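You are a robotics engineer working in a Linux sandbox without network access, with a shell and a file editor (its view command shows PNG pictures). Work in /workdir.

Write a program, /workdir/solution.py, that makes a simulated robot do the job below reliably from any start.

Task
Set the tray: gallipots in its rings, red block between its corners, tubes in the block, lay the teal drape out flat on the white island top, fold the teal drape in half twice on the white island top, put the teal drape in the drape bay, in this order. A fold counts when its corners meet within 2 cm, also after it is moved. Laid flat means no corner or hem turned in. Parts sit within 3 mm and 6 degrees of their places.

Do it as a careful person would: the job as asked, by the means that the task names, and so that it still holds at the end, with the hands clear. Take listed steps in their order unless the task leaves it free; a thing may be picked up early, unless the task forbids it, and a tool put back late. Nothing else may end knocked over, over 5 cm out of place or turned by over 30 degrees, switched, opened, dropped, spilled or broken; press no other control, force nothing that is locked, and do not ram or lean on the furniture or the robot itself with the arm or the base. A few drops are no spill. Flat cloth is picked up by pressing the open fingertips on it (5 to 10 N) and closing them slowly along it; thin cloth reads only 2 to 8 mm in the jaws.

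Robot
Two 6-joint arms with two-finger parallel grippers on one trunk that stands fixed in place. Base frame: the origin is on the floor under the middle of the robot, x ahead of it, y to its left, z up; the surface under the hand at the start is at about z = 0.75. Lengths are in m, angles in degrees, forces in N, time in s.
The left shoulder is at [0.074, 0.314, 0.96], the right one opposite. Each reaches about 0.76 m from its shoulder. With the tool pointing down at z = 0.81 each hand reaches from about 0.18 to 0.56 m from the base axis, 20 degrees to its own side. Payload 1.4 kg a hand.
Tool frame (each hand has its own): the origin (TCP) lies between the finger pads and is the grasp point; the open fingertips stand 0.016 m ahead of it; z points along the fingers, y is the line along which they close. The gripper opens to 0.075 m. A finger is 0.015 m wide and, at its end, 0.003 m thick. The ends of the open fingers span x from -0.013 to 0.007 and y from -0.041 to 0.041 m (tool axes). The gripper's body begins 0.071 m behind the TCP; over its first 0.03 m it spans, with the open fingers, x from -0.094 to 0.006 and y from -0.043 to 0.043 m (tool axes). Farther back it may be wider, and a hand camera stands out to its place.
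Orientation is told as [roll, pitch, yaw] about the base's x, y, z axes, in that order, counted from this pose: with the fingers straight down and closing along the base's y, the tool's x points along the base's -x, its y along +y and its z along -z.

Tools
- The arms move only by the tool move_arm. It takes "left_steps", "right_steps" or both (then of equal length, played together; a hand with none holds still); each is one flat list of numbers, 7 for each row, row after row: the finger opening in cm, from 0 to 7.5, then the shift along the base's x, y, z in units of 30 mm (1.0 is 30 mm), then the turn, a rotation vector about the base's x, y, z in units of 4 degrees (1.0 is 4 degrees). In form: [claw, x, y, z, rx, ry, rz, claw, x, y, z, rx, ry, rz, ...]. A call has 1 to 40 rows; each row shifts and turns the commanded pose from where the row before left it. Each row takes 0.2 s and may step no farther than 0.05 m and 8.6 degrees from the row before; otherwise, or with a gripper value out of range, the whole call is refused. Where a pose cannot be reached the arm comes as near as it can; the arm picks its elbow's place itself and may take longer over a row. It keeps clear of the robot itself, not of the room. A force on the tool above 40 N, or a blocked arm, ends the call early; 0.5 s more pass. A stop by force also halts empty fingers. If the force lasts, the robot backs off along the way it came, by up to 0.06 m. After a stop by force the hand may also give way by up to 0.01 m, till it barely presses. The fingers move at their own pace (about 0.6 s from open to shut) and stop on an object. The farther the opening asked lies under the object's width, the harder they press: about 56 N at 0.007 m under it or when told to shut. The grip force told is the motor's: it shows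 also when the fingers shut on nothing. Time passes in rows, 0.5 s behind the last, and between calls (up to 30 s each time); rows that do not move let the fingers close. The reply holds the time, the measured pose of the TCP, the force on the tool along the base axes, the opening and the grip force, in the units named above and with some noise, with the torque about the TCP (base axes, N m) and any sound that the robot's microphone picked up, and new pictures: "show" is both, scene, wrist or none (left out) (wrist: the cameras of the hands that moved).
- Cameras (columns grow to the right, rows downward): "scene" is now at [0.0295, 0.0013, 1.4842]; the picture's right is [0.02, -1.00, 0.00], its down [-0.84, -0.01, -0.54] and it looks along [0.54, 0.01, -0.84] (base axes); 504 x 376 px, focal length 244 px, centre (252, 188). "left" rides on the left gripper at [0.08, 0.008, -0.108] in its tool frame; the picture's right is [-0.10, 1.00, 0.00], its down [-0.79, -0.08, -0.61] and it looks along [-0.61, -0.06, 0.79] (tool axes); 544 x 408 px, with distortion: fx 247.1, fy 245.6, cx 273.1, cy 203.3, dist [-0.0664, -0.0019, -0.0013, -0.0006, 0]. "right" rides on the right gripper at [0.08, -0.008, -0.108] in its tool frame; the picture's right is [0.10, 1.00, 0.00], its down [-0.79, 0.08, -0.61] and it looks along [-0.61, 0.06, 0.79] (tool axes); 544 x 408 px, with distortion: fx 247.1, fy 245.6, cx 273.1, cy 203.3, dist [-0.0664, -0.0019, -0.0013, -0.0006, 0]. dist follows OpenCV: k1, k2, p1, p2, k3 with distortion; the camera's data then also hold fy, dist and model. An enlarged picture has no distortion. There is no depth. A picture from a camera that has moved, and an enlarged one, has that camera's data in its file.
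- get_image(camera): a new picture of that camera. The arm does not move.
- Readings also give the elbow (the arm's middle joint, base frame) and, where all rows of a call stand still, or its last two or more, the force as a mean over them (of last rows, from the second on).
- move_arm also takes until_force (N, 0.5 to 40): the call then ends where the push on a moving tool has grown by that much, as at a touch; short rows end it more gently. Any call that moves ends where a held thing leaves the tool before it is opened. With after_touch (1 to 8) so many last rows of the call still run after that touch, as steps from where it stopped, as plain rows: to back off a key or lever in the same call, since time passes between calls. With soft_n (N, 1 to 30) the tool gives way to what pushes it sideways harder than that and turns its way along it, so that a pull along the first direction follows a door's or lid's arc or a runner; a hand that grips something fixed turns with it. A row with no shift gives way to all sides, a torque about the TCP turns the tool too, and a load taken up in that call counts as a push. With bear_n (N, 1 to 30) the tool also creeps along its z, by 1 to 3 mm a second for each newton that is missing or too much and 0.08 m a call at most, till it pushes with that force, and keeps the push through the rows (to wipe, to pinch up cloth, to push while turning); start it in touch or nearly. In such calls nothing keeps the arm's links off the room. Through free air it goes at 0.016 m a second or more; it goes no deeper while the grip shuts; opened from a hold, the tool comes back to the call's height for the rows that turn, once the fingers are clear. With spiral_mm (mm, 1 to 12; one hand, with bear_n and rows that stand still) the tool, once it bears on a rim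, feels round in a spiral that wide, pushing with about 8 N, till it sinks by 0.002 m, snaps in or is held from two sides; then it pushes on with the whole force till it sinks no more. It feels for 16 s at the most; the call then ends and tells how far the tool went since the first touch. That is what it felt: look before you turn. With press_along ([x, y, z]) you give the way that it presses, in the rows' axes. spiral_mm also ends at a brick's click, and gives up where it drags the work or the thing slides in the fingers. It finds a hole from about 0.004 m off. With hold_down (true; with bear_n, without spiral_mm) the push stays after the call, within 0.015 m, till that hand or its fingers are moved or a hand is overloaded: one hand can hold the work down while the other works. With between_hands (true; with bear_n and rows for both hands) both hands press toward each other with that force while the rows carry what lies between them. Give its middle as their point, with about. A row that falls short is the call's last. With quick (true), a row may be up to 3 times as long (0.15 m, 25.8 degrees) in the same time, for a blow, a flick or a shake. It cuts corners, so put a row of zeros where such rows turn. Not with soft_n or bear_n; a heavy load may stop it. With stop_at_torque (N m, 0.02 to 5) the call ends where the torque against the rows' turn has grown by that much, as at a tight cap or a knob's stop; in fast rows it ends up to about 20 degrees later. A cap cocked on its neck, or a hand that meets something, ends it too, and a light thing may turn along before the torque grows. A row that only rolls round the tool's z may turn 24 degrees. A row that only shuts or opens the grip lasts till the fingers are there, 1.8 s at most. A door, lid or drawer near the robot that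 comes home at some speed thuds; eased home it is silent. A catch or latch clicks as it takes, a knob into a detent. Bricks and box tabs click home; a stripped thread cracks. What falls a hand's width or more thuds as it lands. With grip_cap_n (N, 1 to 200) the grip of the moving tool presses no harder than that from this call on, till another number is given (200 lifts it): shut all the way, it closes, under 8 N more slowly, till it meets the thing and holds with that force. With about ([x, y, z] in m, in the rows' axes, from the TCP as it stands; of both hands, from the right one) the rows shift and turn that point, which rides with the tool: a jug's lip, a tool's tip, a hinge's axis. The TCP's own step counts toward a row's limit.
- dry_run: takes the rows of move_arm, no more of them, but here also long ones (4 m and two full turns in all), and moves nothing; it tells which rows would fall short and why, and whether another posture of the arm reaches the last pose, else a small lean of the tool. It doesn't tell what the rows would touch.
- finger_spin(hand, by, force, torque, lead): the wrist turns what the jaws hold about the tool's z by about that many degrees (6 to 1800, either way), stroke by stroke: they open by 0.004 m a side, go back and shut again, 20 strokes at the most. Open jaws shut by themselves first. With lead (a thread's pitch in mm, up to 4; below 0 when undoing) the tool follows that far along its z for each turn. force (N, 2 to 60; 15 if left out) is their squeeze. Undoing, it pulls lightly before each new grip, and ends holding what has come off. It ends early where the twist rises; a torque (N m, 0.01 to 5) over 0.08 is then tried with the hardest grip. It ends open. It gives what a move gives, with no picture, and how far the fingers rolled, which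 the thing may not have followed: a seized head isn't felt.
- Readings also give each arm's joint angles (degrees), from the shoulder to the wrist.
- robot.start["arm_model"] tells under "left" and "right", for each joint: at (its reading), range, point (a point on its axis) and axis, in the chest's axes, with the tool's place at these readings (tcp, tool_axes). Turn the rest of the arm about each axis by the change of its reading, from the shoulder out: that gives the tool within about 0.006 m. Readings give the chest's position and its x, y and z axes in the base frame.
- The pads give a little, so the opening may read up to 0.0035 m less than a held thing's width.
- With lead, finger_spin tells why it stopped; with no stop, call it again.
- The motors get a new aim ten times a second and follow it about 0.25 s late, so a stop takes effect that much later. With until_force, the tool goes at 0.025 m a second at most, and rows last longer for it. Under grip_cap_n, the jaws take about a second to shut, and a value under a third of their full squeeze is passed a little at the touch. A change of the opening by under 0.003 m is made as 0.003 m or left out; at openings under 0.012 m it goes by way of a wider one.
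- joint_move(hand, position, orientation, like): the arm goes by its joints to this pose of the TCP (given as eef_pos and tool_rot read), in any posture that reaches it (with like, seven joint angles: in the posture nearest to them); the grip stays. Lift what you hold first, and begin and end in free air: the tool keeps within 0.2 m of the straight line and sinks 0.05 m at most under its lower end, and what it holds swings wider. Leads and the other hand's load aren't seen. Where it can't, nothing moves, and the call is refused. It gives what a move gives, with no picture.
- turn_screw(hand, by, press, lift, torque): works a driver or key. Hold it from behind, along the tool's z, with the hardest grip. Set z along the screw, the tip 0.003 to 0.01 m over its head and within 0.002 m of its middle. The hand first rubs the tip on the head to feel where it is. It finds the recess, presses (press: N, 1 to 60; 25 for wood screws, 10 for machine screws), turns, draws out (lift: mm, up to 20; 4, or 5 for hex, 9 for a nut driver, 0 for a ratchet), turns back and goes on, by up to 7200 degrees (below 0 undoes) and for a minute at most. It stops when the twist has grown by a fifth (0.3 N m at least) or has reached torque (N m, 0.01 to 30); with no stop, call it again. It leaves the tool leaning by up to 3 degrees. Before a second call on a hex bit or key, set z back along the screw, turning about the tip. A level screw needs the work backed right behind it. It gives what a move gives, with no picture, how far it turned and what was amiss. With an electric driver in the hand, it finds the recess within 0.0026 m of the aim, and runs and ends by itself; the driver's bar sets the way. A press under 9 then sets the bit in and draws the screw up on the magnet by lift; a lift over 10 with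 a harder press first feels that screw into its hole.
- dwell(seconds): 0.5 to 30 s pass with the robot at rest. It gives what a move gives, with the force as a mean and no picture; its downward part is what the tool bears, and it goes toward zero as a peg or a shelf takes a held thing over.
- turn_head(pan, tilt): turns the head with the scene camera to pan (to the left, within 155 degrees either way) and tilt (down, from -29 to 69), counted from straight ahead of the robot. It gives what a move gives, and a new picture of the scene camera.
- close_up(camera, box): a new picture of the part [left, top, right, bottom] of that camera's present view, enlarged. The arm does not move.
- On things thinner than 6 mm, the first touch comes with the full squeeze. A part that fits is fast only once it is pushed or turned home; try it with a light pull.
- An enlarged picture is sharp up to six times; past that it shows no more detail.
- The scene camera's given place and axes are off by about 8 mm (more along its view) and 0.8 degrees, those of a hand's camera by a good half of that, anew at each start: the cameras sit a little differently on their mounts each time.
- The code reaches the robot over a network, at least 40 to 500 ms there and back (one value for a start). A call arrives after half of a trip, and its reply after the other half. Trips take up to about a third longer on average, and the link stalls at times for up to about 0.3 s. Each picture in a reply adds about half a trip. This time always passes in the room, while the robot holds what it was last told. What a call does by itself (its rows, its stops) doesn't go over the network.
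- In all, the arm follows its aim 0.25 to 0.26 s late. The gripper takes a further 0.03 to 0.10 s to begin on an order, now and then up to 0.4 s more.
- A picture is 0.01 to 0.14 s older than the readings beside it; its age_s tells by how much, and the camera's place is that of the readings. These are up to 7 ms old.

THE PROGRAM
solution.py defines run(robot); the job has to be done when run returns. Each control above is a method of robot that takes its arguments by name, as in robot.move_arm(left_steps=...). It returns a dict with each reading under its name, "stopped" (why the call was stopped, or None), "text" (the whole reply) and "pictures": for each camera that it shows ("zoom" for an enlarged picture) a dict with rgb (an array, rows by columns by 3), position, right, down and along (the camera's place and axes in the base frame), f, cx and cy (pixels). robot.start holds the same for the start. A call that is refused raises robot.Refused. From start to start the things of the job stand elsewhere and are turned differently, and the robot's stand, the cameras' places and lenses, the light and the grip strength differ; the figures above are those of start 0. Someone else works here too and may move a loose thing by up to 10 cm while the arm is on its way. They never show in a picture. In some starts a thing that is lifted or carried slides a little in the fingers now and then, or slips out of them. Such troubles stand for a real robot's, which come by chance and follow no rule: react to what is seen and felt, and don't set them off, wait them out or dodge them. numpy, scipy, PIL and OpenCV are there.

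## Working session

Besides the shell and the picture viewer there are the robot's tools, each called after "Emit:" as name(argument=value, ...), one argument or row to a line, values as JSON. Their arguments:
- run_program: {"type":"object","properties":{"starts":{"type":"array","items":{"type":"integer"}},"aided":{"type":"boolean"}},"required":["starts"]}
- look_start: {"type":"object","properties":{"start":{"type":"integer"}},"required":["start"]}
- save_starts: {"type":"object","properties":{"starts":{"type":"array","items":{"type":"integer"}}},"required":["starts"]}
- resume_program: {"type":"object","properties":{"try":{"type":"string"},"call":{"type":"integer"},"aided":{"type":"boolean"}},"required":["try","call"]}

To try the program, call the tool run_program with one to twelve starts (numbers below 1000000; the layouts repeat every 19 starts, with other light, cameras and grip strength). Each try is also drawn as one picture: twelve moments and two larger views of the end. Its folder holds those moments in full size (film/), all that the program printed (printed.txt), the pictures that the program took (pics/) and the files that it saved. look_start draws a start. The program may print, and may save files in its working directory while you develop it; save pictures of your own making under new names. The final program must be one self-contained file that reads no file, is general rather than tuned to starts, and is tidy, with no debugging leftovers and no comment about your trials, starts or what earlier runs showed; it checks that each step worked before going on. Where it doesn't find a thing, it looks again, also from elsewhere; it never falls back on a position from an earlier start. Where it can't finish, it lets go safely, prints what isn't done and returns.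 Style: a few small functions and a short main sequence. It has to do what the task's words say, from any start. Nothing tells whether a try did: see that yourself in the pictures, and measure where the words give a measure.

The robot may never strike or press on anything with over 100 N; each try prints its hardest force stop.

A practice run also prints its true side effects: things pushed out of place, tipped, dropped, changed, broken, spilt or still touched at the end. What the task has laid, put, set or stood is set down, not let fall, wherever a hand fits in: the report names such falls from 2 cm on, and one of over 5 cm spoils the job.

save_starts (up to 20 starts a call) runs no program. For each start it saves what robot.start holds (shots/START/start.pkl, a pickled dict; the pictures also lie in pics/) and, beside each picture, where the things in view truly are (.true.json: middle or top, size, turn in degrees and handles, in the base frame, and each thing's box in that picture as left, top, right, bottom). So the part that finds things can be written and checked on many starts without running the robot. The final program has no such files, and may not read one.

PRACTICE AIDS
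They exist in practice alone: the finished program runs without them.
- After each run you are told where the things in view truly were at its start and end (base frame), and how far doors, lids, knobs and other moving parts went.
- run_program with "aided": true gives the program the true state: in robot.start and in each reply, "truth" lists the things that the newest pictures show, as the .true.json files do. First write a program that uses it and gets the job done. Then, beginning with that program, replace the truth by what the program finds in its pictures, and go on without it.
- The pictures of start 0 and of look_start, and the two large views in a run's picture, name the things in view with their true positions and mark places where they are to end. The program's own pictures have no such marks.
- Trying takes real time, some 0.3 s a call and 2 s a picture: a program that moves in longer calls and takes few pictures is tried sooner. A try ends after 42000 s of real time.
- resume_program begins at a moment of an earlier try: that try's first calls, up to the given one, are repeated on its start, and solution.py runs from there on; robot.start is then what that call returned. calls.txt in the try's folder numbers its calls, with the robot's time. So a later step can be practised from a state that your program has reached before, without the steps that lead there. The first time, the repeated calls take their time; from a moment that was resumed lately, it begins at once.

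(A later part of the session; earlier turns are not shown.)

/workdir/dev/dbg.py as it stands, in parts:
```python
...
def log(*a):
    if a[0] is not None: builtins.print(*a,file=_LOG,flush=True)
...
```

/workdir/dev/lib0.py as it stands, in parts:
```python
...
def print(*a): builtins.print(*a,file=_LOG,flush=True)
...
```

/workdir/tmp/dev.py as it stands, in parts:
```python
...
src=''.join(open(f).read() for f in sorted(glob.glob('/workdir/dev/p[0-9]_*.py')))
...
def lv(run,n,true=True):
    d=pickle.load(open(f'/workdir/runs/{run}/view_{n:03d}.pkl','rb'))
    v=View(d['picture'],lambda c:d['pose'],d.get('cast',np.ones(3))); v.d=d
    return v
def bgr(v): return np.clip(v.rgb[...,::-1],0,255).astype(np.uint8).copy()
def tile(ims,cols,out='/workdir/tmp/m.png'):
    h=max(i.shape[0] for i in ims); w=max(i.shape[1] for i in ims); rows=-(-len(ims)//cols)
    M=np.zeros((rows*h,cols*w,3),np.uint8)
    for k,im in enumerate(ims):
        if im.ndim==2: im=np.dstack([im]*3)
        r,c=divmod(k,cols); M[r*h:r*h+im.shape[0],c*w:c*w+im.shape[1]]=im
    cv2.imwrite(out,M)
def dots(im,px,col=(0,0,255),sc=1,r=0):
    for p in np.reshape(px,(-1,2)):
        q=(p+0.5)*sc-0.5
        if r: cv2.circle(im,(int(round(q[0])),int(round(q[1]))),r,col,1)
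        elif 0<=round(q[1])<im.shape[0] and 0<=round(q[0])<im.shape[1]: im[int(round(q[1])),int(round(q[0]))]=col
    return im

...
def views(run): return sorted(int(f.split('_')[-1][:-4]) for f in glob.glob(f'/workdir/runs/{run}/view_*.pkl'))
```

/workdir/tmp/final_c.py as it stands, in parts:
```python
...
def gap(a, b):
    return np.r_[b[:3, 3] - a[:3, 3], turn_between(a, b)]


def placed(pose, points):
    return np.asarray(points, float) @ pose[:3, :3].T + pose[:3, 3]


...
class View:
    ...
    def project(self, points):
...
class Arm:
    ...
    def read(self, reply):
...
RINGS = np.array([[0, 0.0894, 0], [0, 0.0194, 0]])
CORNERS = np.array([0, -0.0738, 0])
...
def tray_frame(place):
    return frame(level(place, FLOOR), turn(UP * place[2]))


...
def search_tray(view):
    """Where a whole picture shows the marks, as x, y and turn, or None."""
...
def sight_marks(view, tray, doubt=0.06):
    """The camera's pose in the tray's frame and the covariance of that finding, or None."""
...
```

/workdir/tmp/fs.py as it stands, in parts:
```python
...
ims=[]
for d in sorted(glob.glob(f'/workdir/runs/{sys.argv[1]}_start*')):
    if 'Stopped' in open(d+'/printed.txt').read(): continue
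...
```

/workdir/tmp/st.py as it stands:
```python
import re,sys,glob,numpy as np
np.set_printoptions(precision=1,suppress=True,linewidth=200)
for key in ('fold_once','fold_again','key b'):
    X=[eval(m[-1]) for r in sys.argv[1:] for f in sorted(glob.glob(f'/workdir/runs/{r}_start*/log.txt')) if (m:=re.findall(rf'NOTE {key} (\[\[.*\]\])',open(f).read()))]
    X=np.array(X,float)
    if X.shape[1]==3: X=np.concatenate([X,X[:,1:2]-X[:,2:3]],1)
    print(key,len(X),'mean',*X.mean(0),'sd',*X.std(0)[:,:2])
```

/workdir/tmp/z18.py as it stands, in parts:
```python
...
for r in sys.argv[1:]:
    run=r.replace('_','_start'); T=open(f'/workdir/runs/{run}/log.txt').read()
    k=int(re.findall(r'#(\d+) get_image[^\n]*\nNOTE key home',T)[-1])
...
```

```bash
cd /workdir && cat dev/p2_calib.py
```

```text
# ---------------------------------------------------------------- outlines and shapes

def colours(view, blur=0.7):
    return cv2.split(cv2.GaussianBlur(view.rgb, (0, 0), blur))


def grown(mask, pixels):
    return cv2.dilate(mask.astype(np.uint8), np.ones((3, 3)), iterations=int(pixels)) > 0


def blobs(mask, least=10):
    """The connected parts of a mask, largest first."""
    count, labels, stats, _ = cv2.connectedComponentsWithStats(mask.astype(np.uint8))
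    areas = stats[1:, cv2.CC_STAT_AREA]
    return [labels == index + 1 for index in np.argsort(-areas)[:40] if areas[index] >= least]


def pixels_of(mask):
    return np.argwhere(mask)[:, ::-1]


def outline(view, mask, shade):
    """Pixels round a mask, each moved to where the shade rises most steeply outwards."""
    contours = cv2.findContours(mask.astype(np.uint8), cv2.RETR_LIST, cv2.CHAIN_APPROX_NONE)[0]
    pixels = np.vstack([contour[:, 0] for contour in contours if len(contour) > 10] + [np.zeros((0, 2), int)])
    if not len(pixels):
        return pixels
    pixels = pixels[::1 + len(pixels) // 1500]
    soft = cv2.GaussianBlur(mask.astype(np.float32), (0, 0), 1.2)
    slope = np.stack([cv2.Sobel(soft, -1, 1, 0), cv2.Sobel(soft, -1, 0, 1)], axis=-1)
    out = -unit(slope[pixels[:, 1], pixels[:, 0]] + 1e-6)
    steps = np.arange(-2.5, 4.1, 0.25)
    profile = sample(shade, pixels[:, None] + out[:, None] * steps[:, None])
    rise = profile[:, 4:] - profile[:, :-4]
    best, top = rise.argmax(1), rise.max(1)
    weight = np.maximum(rise - 0.6 * top[:, None], 0) * (np.abs(np.arange(rise.shape[1]) - best[:, None]) < 7)
    pixels = pixels + out * (weight @ steps[2:-2] / (weight.sum(1) + 1e-9))[:, None]
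    return pixels[(top > 6) & (best > 0) & (best < rise.shape[1] - 1) & view.shows(pixels)]


def box_distance(x, y, half_x, half_y):
    dx, dy = np.abs(x) - half_x, np.abs(y) - half_y
    return np.hypot(np.maximum(dx, 0), np.maximum(dy, 0)) + np.minimum(np.maximum(dx, dy), 0)


def robust_fit(misses, start, sizes, scales):
    """Least squares that heeds outliers less and less."""
    for scale in scales:
        fit = least_squares(misses, start, loss="cauchy", f_scale=scale, x_scale=sizes, max_nfev=30)
        start = fit.x
    return fit


# ---------------------------------------------------------------- the tray's blue marks

# The tray's frame lies on its floor, in the middle of the row of marks, x towards the drape bay.
RINGS = np.array([[0, 0.0894, 0], [0, 0.0194, 0]])
CORNERS = np.array([0, -0.0738, 0])
MARK_HEIGHT = 0.006
BAY = np.array([0.186, 0, 0])
BAY_HALF = 0.12
TRAY_RIM = np.array([[-0.057, 0.13, 0.016], [-0.057, -0.13, 0.016], [0.313, -0.13, 0.016], [0.313, 0.13, 0.016]])


def marks_distance(points):
    """Distance of tray points from the rings and corners, which both widen towards their tops."""
    x, y, z = points.T
    flare = 0.0016 * np.maximum(0, 2 * z / MARK_HEIGHT - 1)
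    radius = np.minimum(*[np.hypot(x, y - ring[1]) for ring in RINGS])
    x, y = np.abs(x) - 0.0199, np.abs(y - CORNERS[1]) - 0.0341
    wall, leg = (0.0031 - flare) / 2, 0.00665
    return np.minimum.reduce([np.maximum(radius - 0.0249, 0.0208 + flare - radius),
                              box_distance(x + wall, y + leg, wall, leg), box_distance(x + leg, y + wall, leg, wall)])


def marks_misses(camera, rays):
    """How far rays from a camera, posed in the tray's frame, are from grazing the marks."""
    rays = rays @ camera[:3, :3].T
    return np.min([marks_distance(meet_level(camera[:3, 3], rays, z)) for z in np.linspace(0, MARK_HEIGHT, 5)], axis=0)


def blue_mask(view):
    red, green, blue = colours(view)
    blueness = (blue - red) / (blue + red + 8)
    sure = (blueness > 0.28) & (blue > green * 1.15) & (blue - red > 20)
    maybe = ((blueness > 0.17) & (blue > green * 1.05)) | (red < 22)
    return cv2.morphologyEx((maybe & grown(sure, max(3, view.lens[0, 0] / 60))).astype(np.uint8),
                            cv2.MORPH_CLOSE, np.ones((3, 3))) > 0


def tray_frame(place):
    return frame(level(place, FLOOR), turn(UP * place[2]))


def grid_of(xs, ys, z):
    return np.stack([*np.meshgrid(xs, ys, indexing="ij"), np.full((len(xs), len(ys)), z)], axis=-1)


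def search_tray(view):
    """Where a whole picture shows the marks, as x, y and turn, or None."""
    red, _, blue = colours(view, 0.5)
    grid = grid_of(np.arange(0.1, 0.75, 0.002), np.arange(-0.5, 0.65, 0.002), FLOOR + MARK_HEIGHT / 2)
    blueness = view.sample(np.clip((blue - red) / (blue + red + 30), 0, 0.3), grid)
    blueness[::2, ::2] += 0.01  # a little grain, so that blank parts match nothing
    patch = grid_of(np.arange(-35, 36) * 0.002, np.arange(-70, 71) * 0.002, 0.0)
    best = (0.45, None)
    for yaw in np.radians(np.arange(-30, 31, 3)):
        marks = marks_distance(patch.reshape(-1, 3) @ turn(UP * yaw)).reshape(patch.shape[:2]) < 0.0005
        match = cv2.matchTemplate(blueness, cv2.GaussianBlur(marks.astype(np.float32), (0, 0), 1.3),
                                  cv2.TM_CCOEFF_NORMED)
        row, column = np.unravel_index(match.argmax(), match.shape)
        if match.max() > best[0]:
            best = (match.max(), np.r_[grid[row + 35, column + 70, :2], yaw])
    return best[1]


def sight_marks(view, tray, doubt=0.06):
    """The camera's pose in the tray's frame and the covariance of that finding, or None."""
    pixels = outline(view, blue_mask(view), view.rgb[..., 0] * 0.8 + view.rgb[..., 1] * 0.2)
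    guess, rays = np.linalg.inv(tray) @ view.pose, view.local_rays(pixels)
    points = meet_level(guess[:3, 3], rays @ guess[:3, :3].T, 0.003)
    near = marks_distance(points) < doubt + 0.005
    rays, points = rays[near], points[near][::1 + near.sum() // 100]
    if len(rays) < 120:
        return None

    def camera(twist):
        return frame(twist[:3], turn(twist[3:])) @ guess

    def misses(twist, skip, stiffness):
        pose = camera(twist)
        return np.r_[marks_misses(pose, rays[::skip]) * guess[2, 3] / pose[2, 3], twist[2:] * [4, 1, 1, 1] * stiffness]

    def mismatch(twist):
        return np.clip(marks_distance(points @ turn(twist[3:]).T + twist[:3]), 0, 0.006).sum()
    shifts, starts = np.arange(-doubt, doubt + 1e-6, 0.005), []
    twists = (np.array([x, y, 0, 0, 0, yaw * doubt]) for x in shifts for y in shifts for yaw in (-1.2, 0, 1.2))
    for start in sorted(twists, key=mismatch):
        if len(starts) < 3 and all(np.linalg.norm((start - other)[:2]) > 0.012 for other in starts):
            starts.append(start)
    sizes = [0.002] * 3 + [0.02] * 3
    rough = min((robust_fit(lambda twist: misses(twist, 4, 0.002 / doubt), start, sizes, [0.006, 0.002])
                 for start in starts), key=lambda fit: fit.cost)
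    fit = robust_fit(lambda twist: misses(twist, 1, 0.0003 / doubt), rough.x, sizes, [0.001, 0.0004])
    blur = max(0.0007, 0.8 * np.linalg.norm(guess[:3, 3]) / view.lens[0, 0])
    far_fetched = np.linalg.norm(fit.x[3:]) > 0.17 + doubt or abs(fit.x[2]) > 0.02 + doubt
    if far_fetched or np.percentile(np.abs(fit.fun), 70) > blur:
        return None
    return camera(fit.x), np.linalg.inv(fit.jac.T @ fit.jac + 1e-9 * np.eye(6)) * 0.0008 ** 2


# ---------------------------------------------------------------- learning how cameras and hands really stand

FINGERTIPS = np.array([[0.003, 0.0392, 0.0155], [0.003, -0.0392, 0.0155]])
ARM_DOUBT = np.r_[np.radians([0.6, 0.6, 0.8, 3, 3, 3]), [0.005] * 3, np.radians([0.45] * 3)]
HEAD_DOUBT = np.r_[0.006, 0.006, 0.012, np.radians([0.8] * 3)]
SIGHT_DOUBT = np.r_[[0.001] * 3, np.radians([0.2] * 3)]


def sight_fingertips(view, arm):
    """Rays to the two open fingertips in the camera's axes, or None."""
    shade, tips = cv2.GaussianBlur(view.rgb.max(2), (0, 0), 0.7), []
    for column, row in view.project(placed(arm.pose, FINGERTIPS)).astype(int):
        part = cv2.resize(shade[row - 35:row + 45, column - 30:column + 30], None, fx=4, fy=4,
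                          interpolation=cv2.INTER_CUBIC)
        dark, bright = np.percentile(part[-40:], 15), np.median(part[:60])
        finger = [blob for blob in blobs(part < dark + 0.4 * (bright - dark)) if blob[-1].any()]
        if bright < 2 * dark or not finger:
            return None
        columns, rows = pixels_of(finger[0]).T
        tips.append([column - 30.4 + columns[rows < rows.min() + 8].mean() / 4, row - 35.4 + rows.min() / 4])
    return unit(view.local_rays(tips))


def calibrate(rig, place, sightings, fingertips):
    """Finds the tray's place and the errors of arms and cameras that agree with all sightings."""
    owners = {rig.left: slice(3, 15), rig.right: slice(15, 27), None: slice(27, 33)}
    doubts = np.r_[ARM_DOUBT, ARM_DOUBT, HEAD_DOUBT]
    weights = [np.linalg.cholesky(np.linalg.inv(spread + np.diag(SIGHT_DOUBT ** 2))).T for *_, spread in sightings]

    def misses(values):
        found = [values[3:] / doubts]
        for (arm, view, camera, _), weight in zip(sightings, weights):
            twist = np.linalg.inv(tray_frame(values)) @ view.correct(view.told, values[owners[arm]])
            found.append(weight @ gap(np.eye(4), twist @ np.linalg.inv(camera)))
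        for arm, on_tool, rays in fingertips:
            mount = values[owners[arm]][6:]
            expected = placed(np.linalg.inv(shifted(on_tool, mount[:3], mount[3:])), FINGERTIPS)
            found.append(np.ravel(unit(expected) - rays) / 0.003)
        return np.concatenate(found)
    values = least_squares(misses, np.r_[place, np.zeros(30)], loss="soft_l1", f_scale=2, x_scale=0.01).x
    for arm in rig.arms:
        arm.offsets, arm.mount = np.split(values[owners[arm]], 2)
    rig.head_errors = values[owners[None]]
    rig.scene.refresh()
    return tray_frame(values)


def rest_pose(arm):
    side = np.sign(arm.points[0, 1])
    return hand_pose([0.17, side * 0.53, 0.94], side * 50)


def viewing_pose(point, yaw, lean, distance):
    """A hand pose from which the camera sees the point above the fingertips."""
    pose = hand_pose(point, yaw, lean)
    eye, sight = np.array([0.08, 0, -0.108]), unit(np.array([-0.22, 0, 0.97]))
    return shifted(pose, -pose[:3, :3] @ (eye + sight * distance))


def head_views(rig):
    """Whole pictures from the head, first towards the middle of the work and then round about."""
    for pan, tilt in ((-6, 58), (-30, 55), (20, 55), (0, 45)):
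        rig.scene = rig.view(rig.call("turn_head", pan=pan, tilt=tilt)["pictures"]["scene"])
        yield rig.scene


def find_tray(rig):
    """The tray's rough place, and the head's sighting of its marks."""
    for place in map(search_tray, head_views(rig)):
        if place is not None:
            view = rig.zoom(placed(tray_frame(place), [[-0.04, 0.14, 0], [0.04, -0.14, 0]]))
            seen = sight_marks(view, tray_frame(place), 0.015)
            if seen:
                return place, (None, view, *seen)
    raise Failed("the tray's marks were not found")


def get_bearings(rig):
    """Finds the tray, and learns from its marks how the cameras and the hands really stand."""
    rig.travel({arm: rest_pose(arm) for arm in rig.arms})
    place, sighting = find_tray(rig)
    tray, sightings, fingertips = tray_frame(place), [sighting], []
    for arm in rig.arms:
        wanted, middle = len(sightings) + 4, arm.bearing(tray[:3, 3]) * 0.7
        for yaw, lean, distance in ((-40, 10, 0.24), (0, 0, 0.18), (40, 15, 0.22), (0, 28, 0.2),
                                    (-20, 20, 0.26), (20, 10, 0.26)):
            poses = (viewing_pose(placed(tray, [0, -0.002 * more, 0]), middle + yaw, lean + more, distance)
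                     for more in range(0, 36, 4))
            pose = next((pose for pose in poses if arm.reaches(pose)), None)
            if pose is None:
                continue
            rig.travel({arm: pose})
            view = rig.look(arm)
            seen, tips = sight_marks(view, tray), sight_fingertips(view, arm)
            if seen:
                sightings.append((arm, view, *seen))
            if tips is not None:
                fingertips.append((arm, np.linalg.inv(arm.told) @ view.told, tips))
            if len(sightings) == wanted:
                break
        if len(sightings) < wanted - 2:
            raise Failed(f"the {arm.side} hand's camera did not find the tray's marks")
        rig.travel({arm: rest_pose(arm)})
    return calibrate(rig, place, sightings, fingertips)
```

```bash
cd /workdir && cat tmp/dev.py; cat tmp/vm.py; ls runs/166_start212 runs/166_start212/pics; python3 tmp/vm.py 3 1 166_212:14,16,18,20,22,24
```

```text
import sys,glob,pickle,numpy as np,cv2
np.set_printoptions(precision=4,suppress=True,linewidth=200)
src=''.join(open(f).read() for f in sorted(glob.glob('/workdir/dev/p[0-9]_*.py')))
exec(compile(src,'sol','exec'),globals())
def lv(run,n,true=True):
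    d=pickle.load(open(f'/workdir/runs/{run}/view_{n:03d}.pkl','rb'))
    v=View(d['picture'],lambda c:d['pose'],d.get('cast',np.ones(3))); v.d=d
    return v
def bgr(v): return np.clip(v.rgb[...,::-1],0,255).astype(np.uint8).copy()
def tile(ims,cols,out='/workdir/tmp/m.png'):
    h=max(i.shape[0] for i in ims); w=max(i.shape[1] for i in ims); rows=-(-len(ims)//cols)
    M=np.zeros((rows*h,cols*w,3),np.uint8)
    for k,im in enumerate(ims):
        if im.ndim==2: im=np.dstack([im]*3)
        r,c=divmod(k,cols); M[r*h:r*h+im.shape[0],c*w:c*w+im.shape[1]]=im
    cv2.imwrite(out,M)
def dots(im,px,col=(0,0,255),sc=1,r=0):
    for p in np.reshape(px,(-1,2)):
        q=(p+0.5)*sc-0.5
        if r: cv2.circle(im,(int(round(q[0])),int(round(q[1]))),r,col,1)
        elif 0<=round(q[1])<im.shape[0] and 0<=round(q[0])<im.shape[1]: im[int(round(q[1])),int(round(q[0]))]=col
    return im

def mkarm(d):
    d=dict(obstacles=np.zeros((0,4)))|d
    a=Arm.__new__(Arm); a.__dict__.update(d); return a
def arm_of(v): return mkarm(v.d['state'][0 if v.d['side']=='left' else 1])
def views(run): return sorted(int(f.split('_')[-1][:-4]) for f in glob.glob(f'/workdir/runs/{run}/view_*.pkl'))
# vm.py cols scale run:n run:n ... (n may be 'z' for all scene zooms after call 24, 'last')
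exec(open('/workdir/tmp/dev.py').read())
cols,sc=int(sys.argv[1]),float(sys.argv[2]); ims=[]
for a in sys.argv[3:]:
    run,ns=a.split(':'); run=glob.glob(f'/workdir/runs/{run.replace("_","_start")}')[0].split('/')[-1]
    for n in ns.split(','):
        V=views(run)
        if n=='z': L=[k for k in V if k>24 and lv(run,k).d['side'] is None and lv(run,k).lens[0,0]>300]
        elif n=='w': L=[k for k in V if k>24 and lv(run,k).d['side']]
        elif n[0]=='-': L=[V[int(n)]]
        else: L=[int(n)]
        for k in L:
            im=cv2.resize(bgr(lv(run,k)),None,fx=sc,fy=sc,interpolation=cv2.INTER_AREA); cv2.putText(im,f'{a.split(":")[0]}#{k}',(3,12),0,0.42,(0,0,255)); ims.append(im)
tile(ims,cols)
runs/166_start212:
calls.txt
film
film.png
log.txt
pics
printed.txt
solution.py
view_000.pkl
view_002.pkl
view_003.pkl
view_005.pkl
view_007.pkl
view_009.pkl
view_011.pkl
view_014.pkl
view_016.pkl
view_018.pkl
view_020.pkl
view_022.pkl
view_024.pkl

runs/166_start212/pics:
000_left.json
000_left.png
000_right.json
000_right.png
000_scene.json
000_scene.png
002_scene.json
002_scene.png
003_zoom.json
003_zoom.png
006_left.json
006_left.png
008_left.json
008_left.png
011_left.json
011_left.png
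013_left.json
013_left.png
018_right.json
018_right.png
020_right.json
020_right.png
023_right.json
023_right.png
025_right.json
025_right.png
028_right.json
028_right.png
030_right.json
030_right.png
```

View /workdir/tmp/m.png

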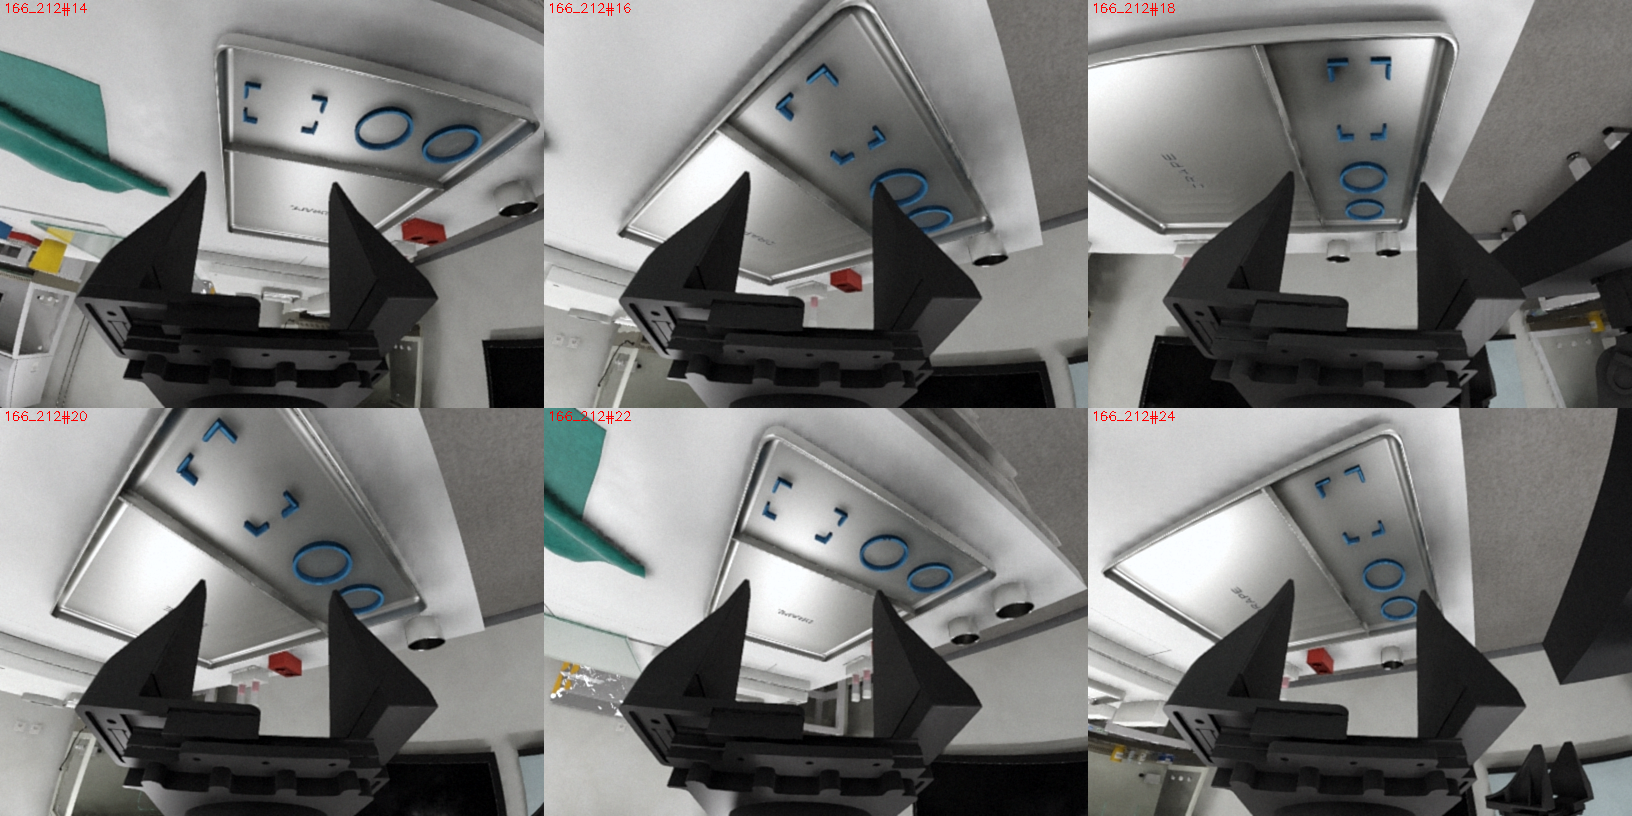

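```bash
cd /workdir && cat > tmp/gb.py <<'E'
exec(open('/workdir/tmp/dev.py').read())
import inspect
run=sys.argv[1]
place=search_tray(lv(run,2)); print(place); tray=tray_frame(place)
s=src[src.index('def sight_marks'):src.index('# ---------------------------------------------------------------- learning how')]
s=s.replace('    if far_fetched or','    print("  n",len(rays),"twist",fit.x,"p70",np.percentile(np.abs(fit.fun),70),blur,far_fetched,[x[[0,1,5]] for x in starts])\n    if far_fetched or')
exec(s)
ims=[]
for n in views(run):
    if n>26: break
    v=lv(run,n)
    if not v.d['side']: continue
    print(n,v.d['side']); r=sight_marks(v,tray)
    im=bgr(v); a=np.linspace(0,6.28,60)
    for ring in RINGS: dots(im,v.project(placed(tray,ring+0.023*np.c_[np.cos(a),np.sin(a),0*a])))
    dots(im,v.project(placed(tray,CORNERS+[[.02,.034,0],[-.02,.034,0],[.02,-.034,0],[-.02,-.034,0]])),r=2)
    if v.d['side']=='right': ims.append(im)
tile(ims,3)
E
python3 tmp/gb.py 166_start212; ls runs | grep start145
```

```text
[0.348 0.214 0.   ]
0 right
  n 290 twist [-0.019  -0.0367 -0.0146 -0.0517  0.087  -0.0054] p70 0.0008764402377006578 0.0014187648915784691 False [array([-0.03 , -0.055,  0.   ]), array([-0.015, -0.055,  0.072]), array([-0.025,  0.02 ,  0.   ])]
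5 left
  n 541 twist [-0.0051 -0.0002  0.0017  0.0108  0.0821 -0.066 ] p70 0.0002439169240435945 0.0007784401442324753 False [array([-0.005, -0.   , -0.072]), array([ 0.01 , -0.   ,  0.072]), array([-0.01,  0.04,  0.  ])]
7 left
  n 984 twist [-0.0033 -0.0001  0.0096 -0.003   0.0881 -0.0703] p70 0.0001617441800679876 0.0007 False [array([-0.   , -0.   , -0.072]), array([ 0.015, -0.   ,  0.072]), array([-0.005, -0.06 , -0.072])]
9 left
  n 686 twist [-0.0193  0.0008  0.0013  0.0211  0.0964 -0.0695] p70 0.00026720123638902116 0.0007050166768897995 False [array([-0.02 , -0.   , -0.072]), array([-0.005, -0.   ,  0.072]), array([-0.015, -0.06 , -0.072])]
11 left
  n 873 twist [-0.0094  0.0047 -0.0074  0.0445  0.0849 -0.0686] p70 0.00021305667415631298 0.0007 False [array([-0.01 ,  0.005, -0.072]), array([0.005, 0.005, 0.072]), array([-0.02 ,  0.015, -0.072])]
14 right
  n 513 twist [-0.006  -0.0448 -0.0185 -0.092   0.079  -0.0047] p70 0.00048521192824202094 0.0007972710689451931 False [array([-0.02 , -0.05 ,  0.072]), array([-0.02 ,  0.01 ,  0.072]), array([-0.03, -0.06,  0.  ])]
16 right
  n 406 twist [-0.0012 -0.034  -0.0182  0.0877  0.0414  0.0441] p70 0.0016913871605913438 0.0007 False [array([-0.01,  0.01,  0.  ]), array([-0.01 , -0.05 ,  0.072]), array([-0.01,  0.06,  0.  ])]
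18 right
  n 414 twist [-0.0024 -0.0262 -0.0284  0.1002  0.0334  0.0177] p70 0.0016450272241066459 0.0007414798343448473 False [array([-0.005, -0.   ,  0.   ]), array([-0.005, -0.06 ,  0.072]), array([-0.005,  0.015,  0.072])]
20 right
  n 490 twist [-0.0008 -0.0392 -0.0194  0.1209  0.1184  0.0789] p70 0.0016463509089720107 0.0007 False [array([-0.01 , -0.05 ,  0.072]), array([-0.01,  0.01,  0.  ]), array([-0.01 ,  0.06 ,  0.072])]
22 right
  n 429 twist [-0.0104 -0.042  -0.0212  0.1507  0.2522  0.1302] p70 0.003287873941189386 0.0008516635507838011 True [array([-0.02 ,  0.005,  0.072]), array([-0.02 , -0.055,  0.072]), array([-0.02, -0.04,  0.  ])]
24 right
  n 385 twist [-0.007  -0.0477 -0.0166 -0.0678  0.0331  0.0096] p70 0.001001357492095117 0.0008766029723755414 False [array([-0.01 ,  0.005,  0.   ]), array([-0.01 , -0.06 ,  0.072]), array([-0.01 ,  0.055,  0.   ])]
137_start145
138_start145
140_start145
162_start145
```

View /workdir/tmp/m.png

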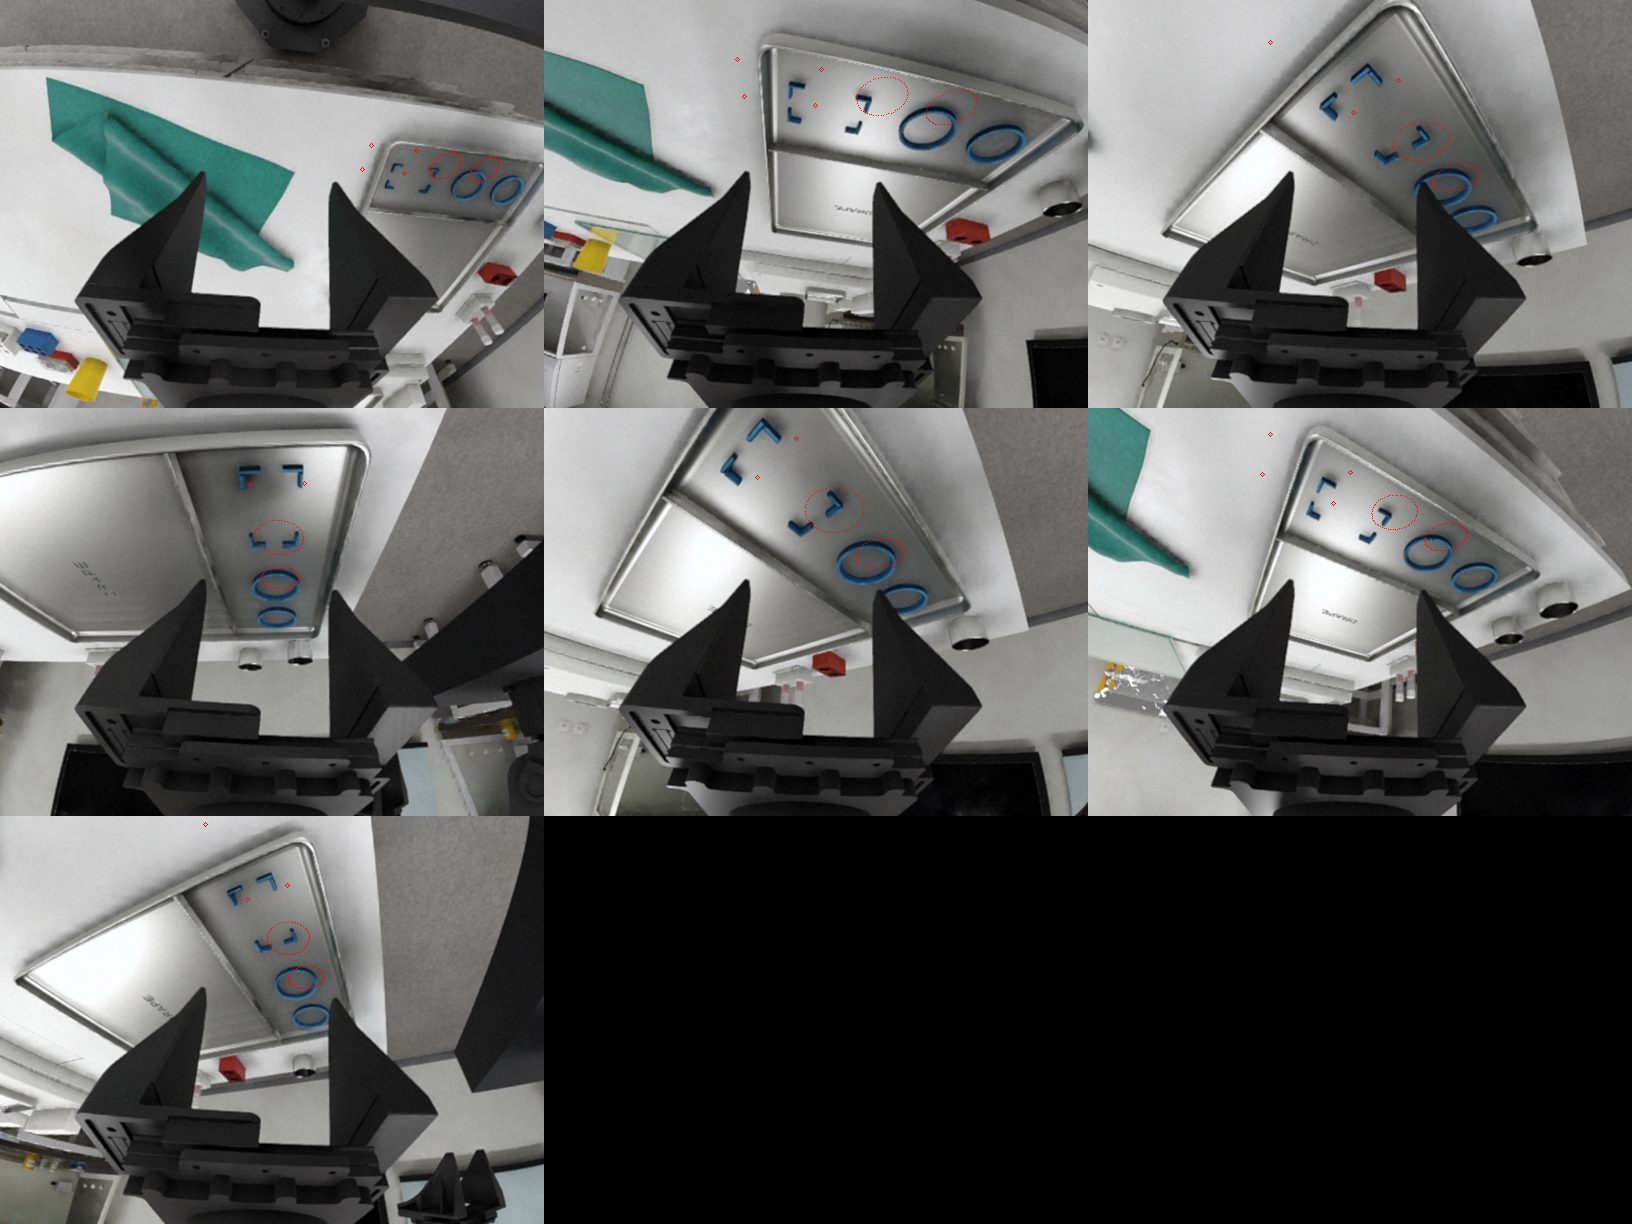

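```bash
cd /workdir && grep -n "sight_marks(" dev/p*.py; cat > tmp/gb2.py <<'E'
exec(open('/workdir/tmp/dev.py').read())
import time
for run in sys.argv[1:]:
    place=search_tray(lv(run,2)); tray=tray_frame(place); print(run,place)
    for n in views(run):
        if n>26 or n<4: continue
        v=lv(run,n)
        if not v.d['side']: continue
        out=[]
        for d in (0.06,0.09,0.12):
            t=time.time(); r=sight_marks(v,tray,d)
            out.append('%s %.1fs'%('-' if r is None else np.round(gap(np.eye(4),r[0]@np.linalg.inv(np.linalg.inv(tray)@v.pose)),3),time.time()-t))
        print(n,v.d['side'],*out,sep=' | ')
E
python3 tmp/gb2.py 166_start212 138_start145
```

```text
dev/p2_calib.py:118:def sight_marks(view, tray, doubt=0.06):
dev/p2_calib.py:224:            seen = sight_marks(view, tray_frame(place), 0.015)
dev/p2_calib.py:246:            seen, tips = sight_marks(view, tray), sight_fingertips(view, arm)
dev/p3_parts.py:324:            marks = sight_marks(whole, tray, 0.01)
166_start212 [0.348 0.214 0.   ]
5 | left | [-0.005 -0.     0.002  0.011  0.082 -0.066] 0.3s | [-0.005 -0.     0.002  0.011  0.082 -0.066] 0.4s | [-0.005 -0.     0.002  0.011  0.082 -0.066] 0.5s
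7 | left | [-0.003 -0.     0.01  -0.003  0.088 -0.07 ] 0.4s | [-0.003 -0.     0.01  -0.003  0.088 -0.07 ] 0.5s | [-0.003 -0.     0.01  -0.003  0.088 -0.07 ] 0.6s
9 | left | [-0.019  0.001  0.001  0.021  0.096 -0.069] 0.3s | [-0.019  0.001  0.001  0.021  0.096 -0.069] 0.4s | [-0.019  0.001  0.001  0.021  0.096 -0.069] 0.6s
11 | left | [-0.009  0.005 -0.007  0.045  0.085 -0.069] 0.3s | [-0.009  0.005 -0.007  0.045  0.085 -0.069] 0.4s | [-0.009  0.005 -0.007  0.045  0.085 -0.069] 0.6s
14 | right | [-0.006 -0.045 -0.019 -0.092  0.079 -0.005] 0.4s | [-0.006 -0.045 -0.019 -0.088  0.075 -0.002] 0.6s | [-0.006 -0.045 -0.019 -0.088  0.074 -0.002] 0.7s
16 | right | - 0.4s | - 0.5s | [-0.005 -0.043 -0.016 -0.084  0.072  0.011] 0.6s
18 | right | - 0.5s | [-0.004 -0.046 -0.018 -0.087  0.061  0.012] 0.6s | [-0.004 -0.046 -0.018 -0.085  0.059  0.012] 0.7s
20 | right | - 0.4s | - 0.6s | [-0.002 -0.046 -0.017 -0.089  0.062  0.01 ] 0.7s
22 | right | - 0.4s | [-0.007 -0.048 -0.021 -0.094  0.068  0.003] 0.5s | [-0.006 -0.047 -0.022 -0.085  0.077  0.009] 0.7s
24 | right | - 0.4s | [-0.008 -0.049 -0.016 -0.091  0.058  0.01 ] 0.5s | [-0.008 -0.049 -0.016 -0.09   0.058  0.011] 0.7s
138_start145 [0.304 0.232 0.   ]
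```

```bash
cd /workdir && nproc && cat > tmp/gb3.py <<'E'
import os
os.environ['OMP_NUM_THREADS']='1';os.environ['OPENBLAS_NUM_THREADS']='1'
exec(open('/workdir/tmp/dev.py').read())
cv2.setNumThreads(1)
from multiprocessing import Pool
def one(run):
    try:
        place=search_tray(lv(run,2)); tray=tray_frame(place)
    except Exception as e: return []
    res=[]
    for n in views(run):
        if n>22 or n<4: continue
        v=lv(run,n)
        if not v.d['side']: continue
        a,b=(sight_marks(v,tray,d) for d in (0.06,0.12))
        res.append((run,n,a is not None,b is not None,np.abs(gap(a[0],b[0])[:3]).max() if a and b else 0, np.abs(gap(np.eye(4),b[0]@np.linalg.inv(np.linalg.inv(tray)@v.pose))).round(3) if b else None))
    return res
runs={}
for f in sorted(glob.glob('/workdir/runs/1[4-6]?_start*/view_005.pkl')):
    r=f.split('/')[-2]; runs[r.split('start')[1]]=r
runs=list(runs.values())[-48:]
print(len(runs))
with Pool(os.cpu_count()) as p: R=sum(p.map(one,runs),[])
print(len(R),sum(r[2] for r in R),sum(r[3] for r in R))
for r in R:
    if r[2]!=r[3] or r[4]>0.002 or not r[3]: print(r)
E
time python3 tmp/gb3.py
```

```text
2
48
390 376 390
('144_start166', 5, True, True, np.float64(0.0029284678522749127), array([0.007, 0.024, 0.002, 0.071, 0.012, 0.005]))
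('148_start174', 16, False, True, 0, array([0.008, 0.021, 0.02 , 0.073, 0.054, 0.012]))
('148_start174', 18, False, True, 0, array([0.004, 0.02 , 0.02 , 0.066, 0.047, 0.012]))
('148_start174', 20, False, True, 0, array([0.012, 0.022, 0.023, 0.08 , 0.049, 0.012]))
('148_start174', 22, True, True, np.float64(0.0020247864131921756), array([0.011, 0.027, 0.023, 0.083, 0.049, 0.008]))
('148_start175', 5, False, True, 0, array([0.001, 0.002, 0.006, 0.004, 0.008, 0.036]))
('157_start182', 5, True, True, np.float64(0.0049057548847125584), array([0.009, 0.012, 0.008, 0.022, 0.019, 0.022]))
('164_start193', 16, False, True, 0, array([0.019, 0.043, 0.014, 0.084, 0.053, 0.017]))
('164_start193', 18, False, True, 0, array([0.012, 0.046, 0.016, 0.076, 0.048, 0.018]))
('164_start193', 20, False, True, 0, array([0.016, 0.046, 0.016, 0.087, 0.053, 0.016]))
('164_start193', 22, True, True, np.float64(0.0020232696791510074), array([0.021, 0.045, 0.02 , 0.091, 0.064, 0.014]))
('164_start197', 16, False, True, 0, array([0.006, 0.047, 0.01 , 0.066, 0.02 , 0.001]))
('164_start197', 20, False, True, 0, array([0.009, 0.049, 0.009, 0.067, 0.019, 0.004]))
('166_start203', 5, True, True, np.float64(0.003336352900737652), array([0.017, 0.001, 0.007, 0.001, 0.023, 0.021]))
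('164_start204', 7, False, True, 0, array([0.001, 0.   , 0.003, 0.066, 0.012, 0.008]))
('166_start209', 5, True, True, np.float64(0.0032012089418699957), array([0.023, 0.003, 0.007, 0.029, 0.038, 0.043]))
('166_start212', 16, False, True, 0, array([0.005, 0.043, 0.016, 0.084, 0.072, 0.011]))
('166_start212', 18, False, True, 0, array([0.004, 0.046, 0.018, 0.085, 0.059, 0.012]))
('166_start212', 20, False, True, 0, array([0.002, 0.046, 0.017, 0.089, 0.062, 0.01 ]))
('166_start212', 22, False, True, 0, array([0.006, 0.047, 0.022, 0.085, 0.077, 0.009]))
real	3m16.570s
user	6m15.965s
sys	0m1.138s
```

```bash
cd /workdir && for d in runs/166_start*; do echo $d $(grep -h "PEEKX\|key V" $d/log.txt | tr '\n' ' '); done; cat > tmp/sv.py <<'E'
exec(open('/workdir/tmp/dev.py').read())
import re
ims=[]
for key in ('0','1'):
  for d in sorted(glob.glob(f'/workdir/runs/{sys.argv[1]}_start*')):
    t=open(d+'/log.txt').read(); run=d.split('/')[-1]
    if f'key V {key}' not in t: continue
    m=re.search(r'PEEKX %s (\d+) (\d+)'%sys.argv[2],t)
    if not m: continue
    v=lv(run,int(m.group(int(sys.argv[3])))); im=bgr(v)
    if v.d['side']: im=im[::-1,::-1].copy()
    im=cv2.resize(im,(440,330),interpolation=cv2.INTER_AREA); cv2.putText(im,f'{run[-3:]} V{key}',(3,14),0,0.5,(0,0,255)); ims.append(im)
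tile(ims,4)
E
python3 tmp/sv.py 166 b 2
```

```text
runs/166_start203 NOTE key V 0 PEEKX p 225 227 PEEKX b 260 262
runs/166_start205 NOTE key V 1 PEEKX p 234 236 PEEKX b 268 270
runs/166_start208 NOTE key V 1 PEEKX p 214 216 PEEKX b 248 250
runs/166_start209 NOTE key V 1 PEEKX p 223 225 PEEKX b 254 256
runs/166_start211 NOTE key V 0 PEEKX p 235 237 PEEKX b 271 273
runs/166_start212 NOTE key V 0
runs/166_start213 NOTE key V 0 PEEKX p 224 226 PEEKX b 263 265
runs/166_start214 NOTE key V 0 PEEKX p 217 219 PEEKX b 252 254
runs/166_start215 NOTE key V 1 PEEKX p 221 223 PEEKX b 258 260
runs/166_start216 NOTE key V 1 PEEKX p 232 234 PEEKX b 270 272
runs/166_start217 NOTE key V 1 PEEKX p 216 218 PEEKX b 253 255
runs/166_start218 NOTE key V 0 PEEKX p 229 231 PEEKX b 264 266
```

```bash
cd /workdir && sed -i 's/def sight_marks(view, tray, doubt=0.06):/def sight_marks(view, tray, doubt=0.12):/' dev/p2_calib.py && grep -n "def sight_marks" dev/p2_calib.py
```

```text
118:def sight_marks(view, tray, doubt=0.12):
```

View /workdir/tmp/m.png

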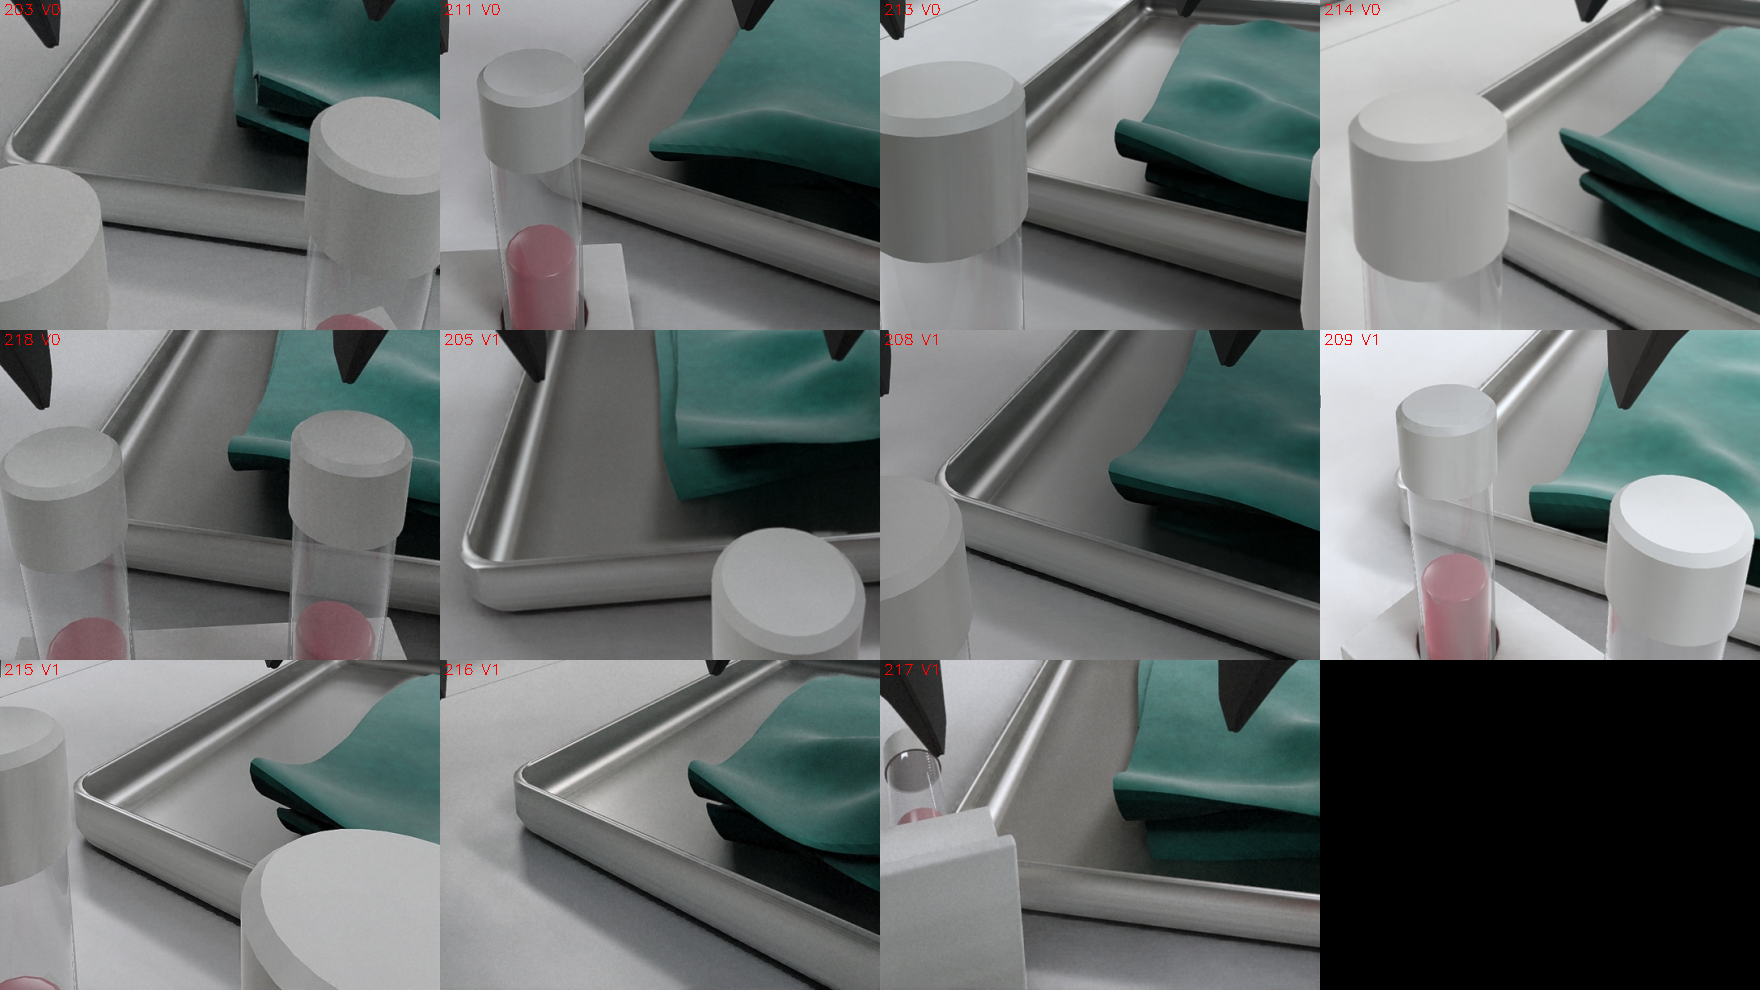

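```bash
cd /workdir && python3 tmp/sv.py 166 p 2; cat dev/e48.py; python3 tmp/st.py 166 | tail -30
```

```text
def side_view(rig,tag):
    c=four_corners(survey_drape(rig))[3]; h=_N[0]
    try:
        hand=easiest(rig.left,([hand_pose(level(c,TOP+0.075)+[-0.01,0.02,0],yaw,lean)] for yaw in (-90,-75,-60,-45) for lean in (30,18,42)))[0]
        rig.left.opening=OPEN; rig.travel({rig.left:hand}); log('PEEKX',tag,h,rig.zoom(around(level(c,TOP+0.01)-[0.015,0,0],0.055),rig.left).n); rest(rig,[rig.left])
    except Failed: pass
_stow=stow
def stow(rig,tray):
    side_view(rig,'p')
    try: _stow(rig,tray)
    finally: side_view(rig,'b')
JOB[0]=('x',set_tubes); JOB[-1]=('stow',stow)
@guarded
def run(robot):
    k=int(robot.start['pictures']['scene']['rgb'].sum())%2
    P['leads2']=[(-0.001,[0.042,0.054][k]),(0.004,0.011)]
    log('NOTE key V',k); main(robot)
fold_once 11 mean [-3.1 -3.7 14.9] [ 6.7 12.3 13.5] sd [8.4 6. ] [3. 2.]
fold_again 11 mean [ 1.4 -3.7  1.7] [6.8 2.5 1.9] [0.5 1.5 5.6] [ 6.3  1.  -3.7] sd [5.2 4.2] [6.7 6.4] [5.1 4.6] [2.9 6.4]
key b 11 mean [ 2.2 -1.   1.8] [6.8 5.  2.3] [-3.6  4.1  5.8] [10.5  0.9 -3.5] sd [4.4 4.6] [6.8 6.1] [5.9 4.9] [2.8 3.9]
```

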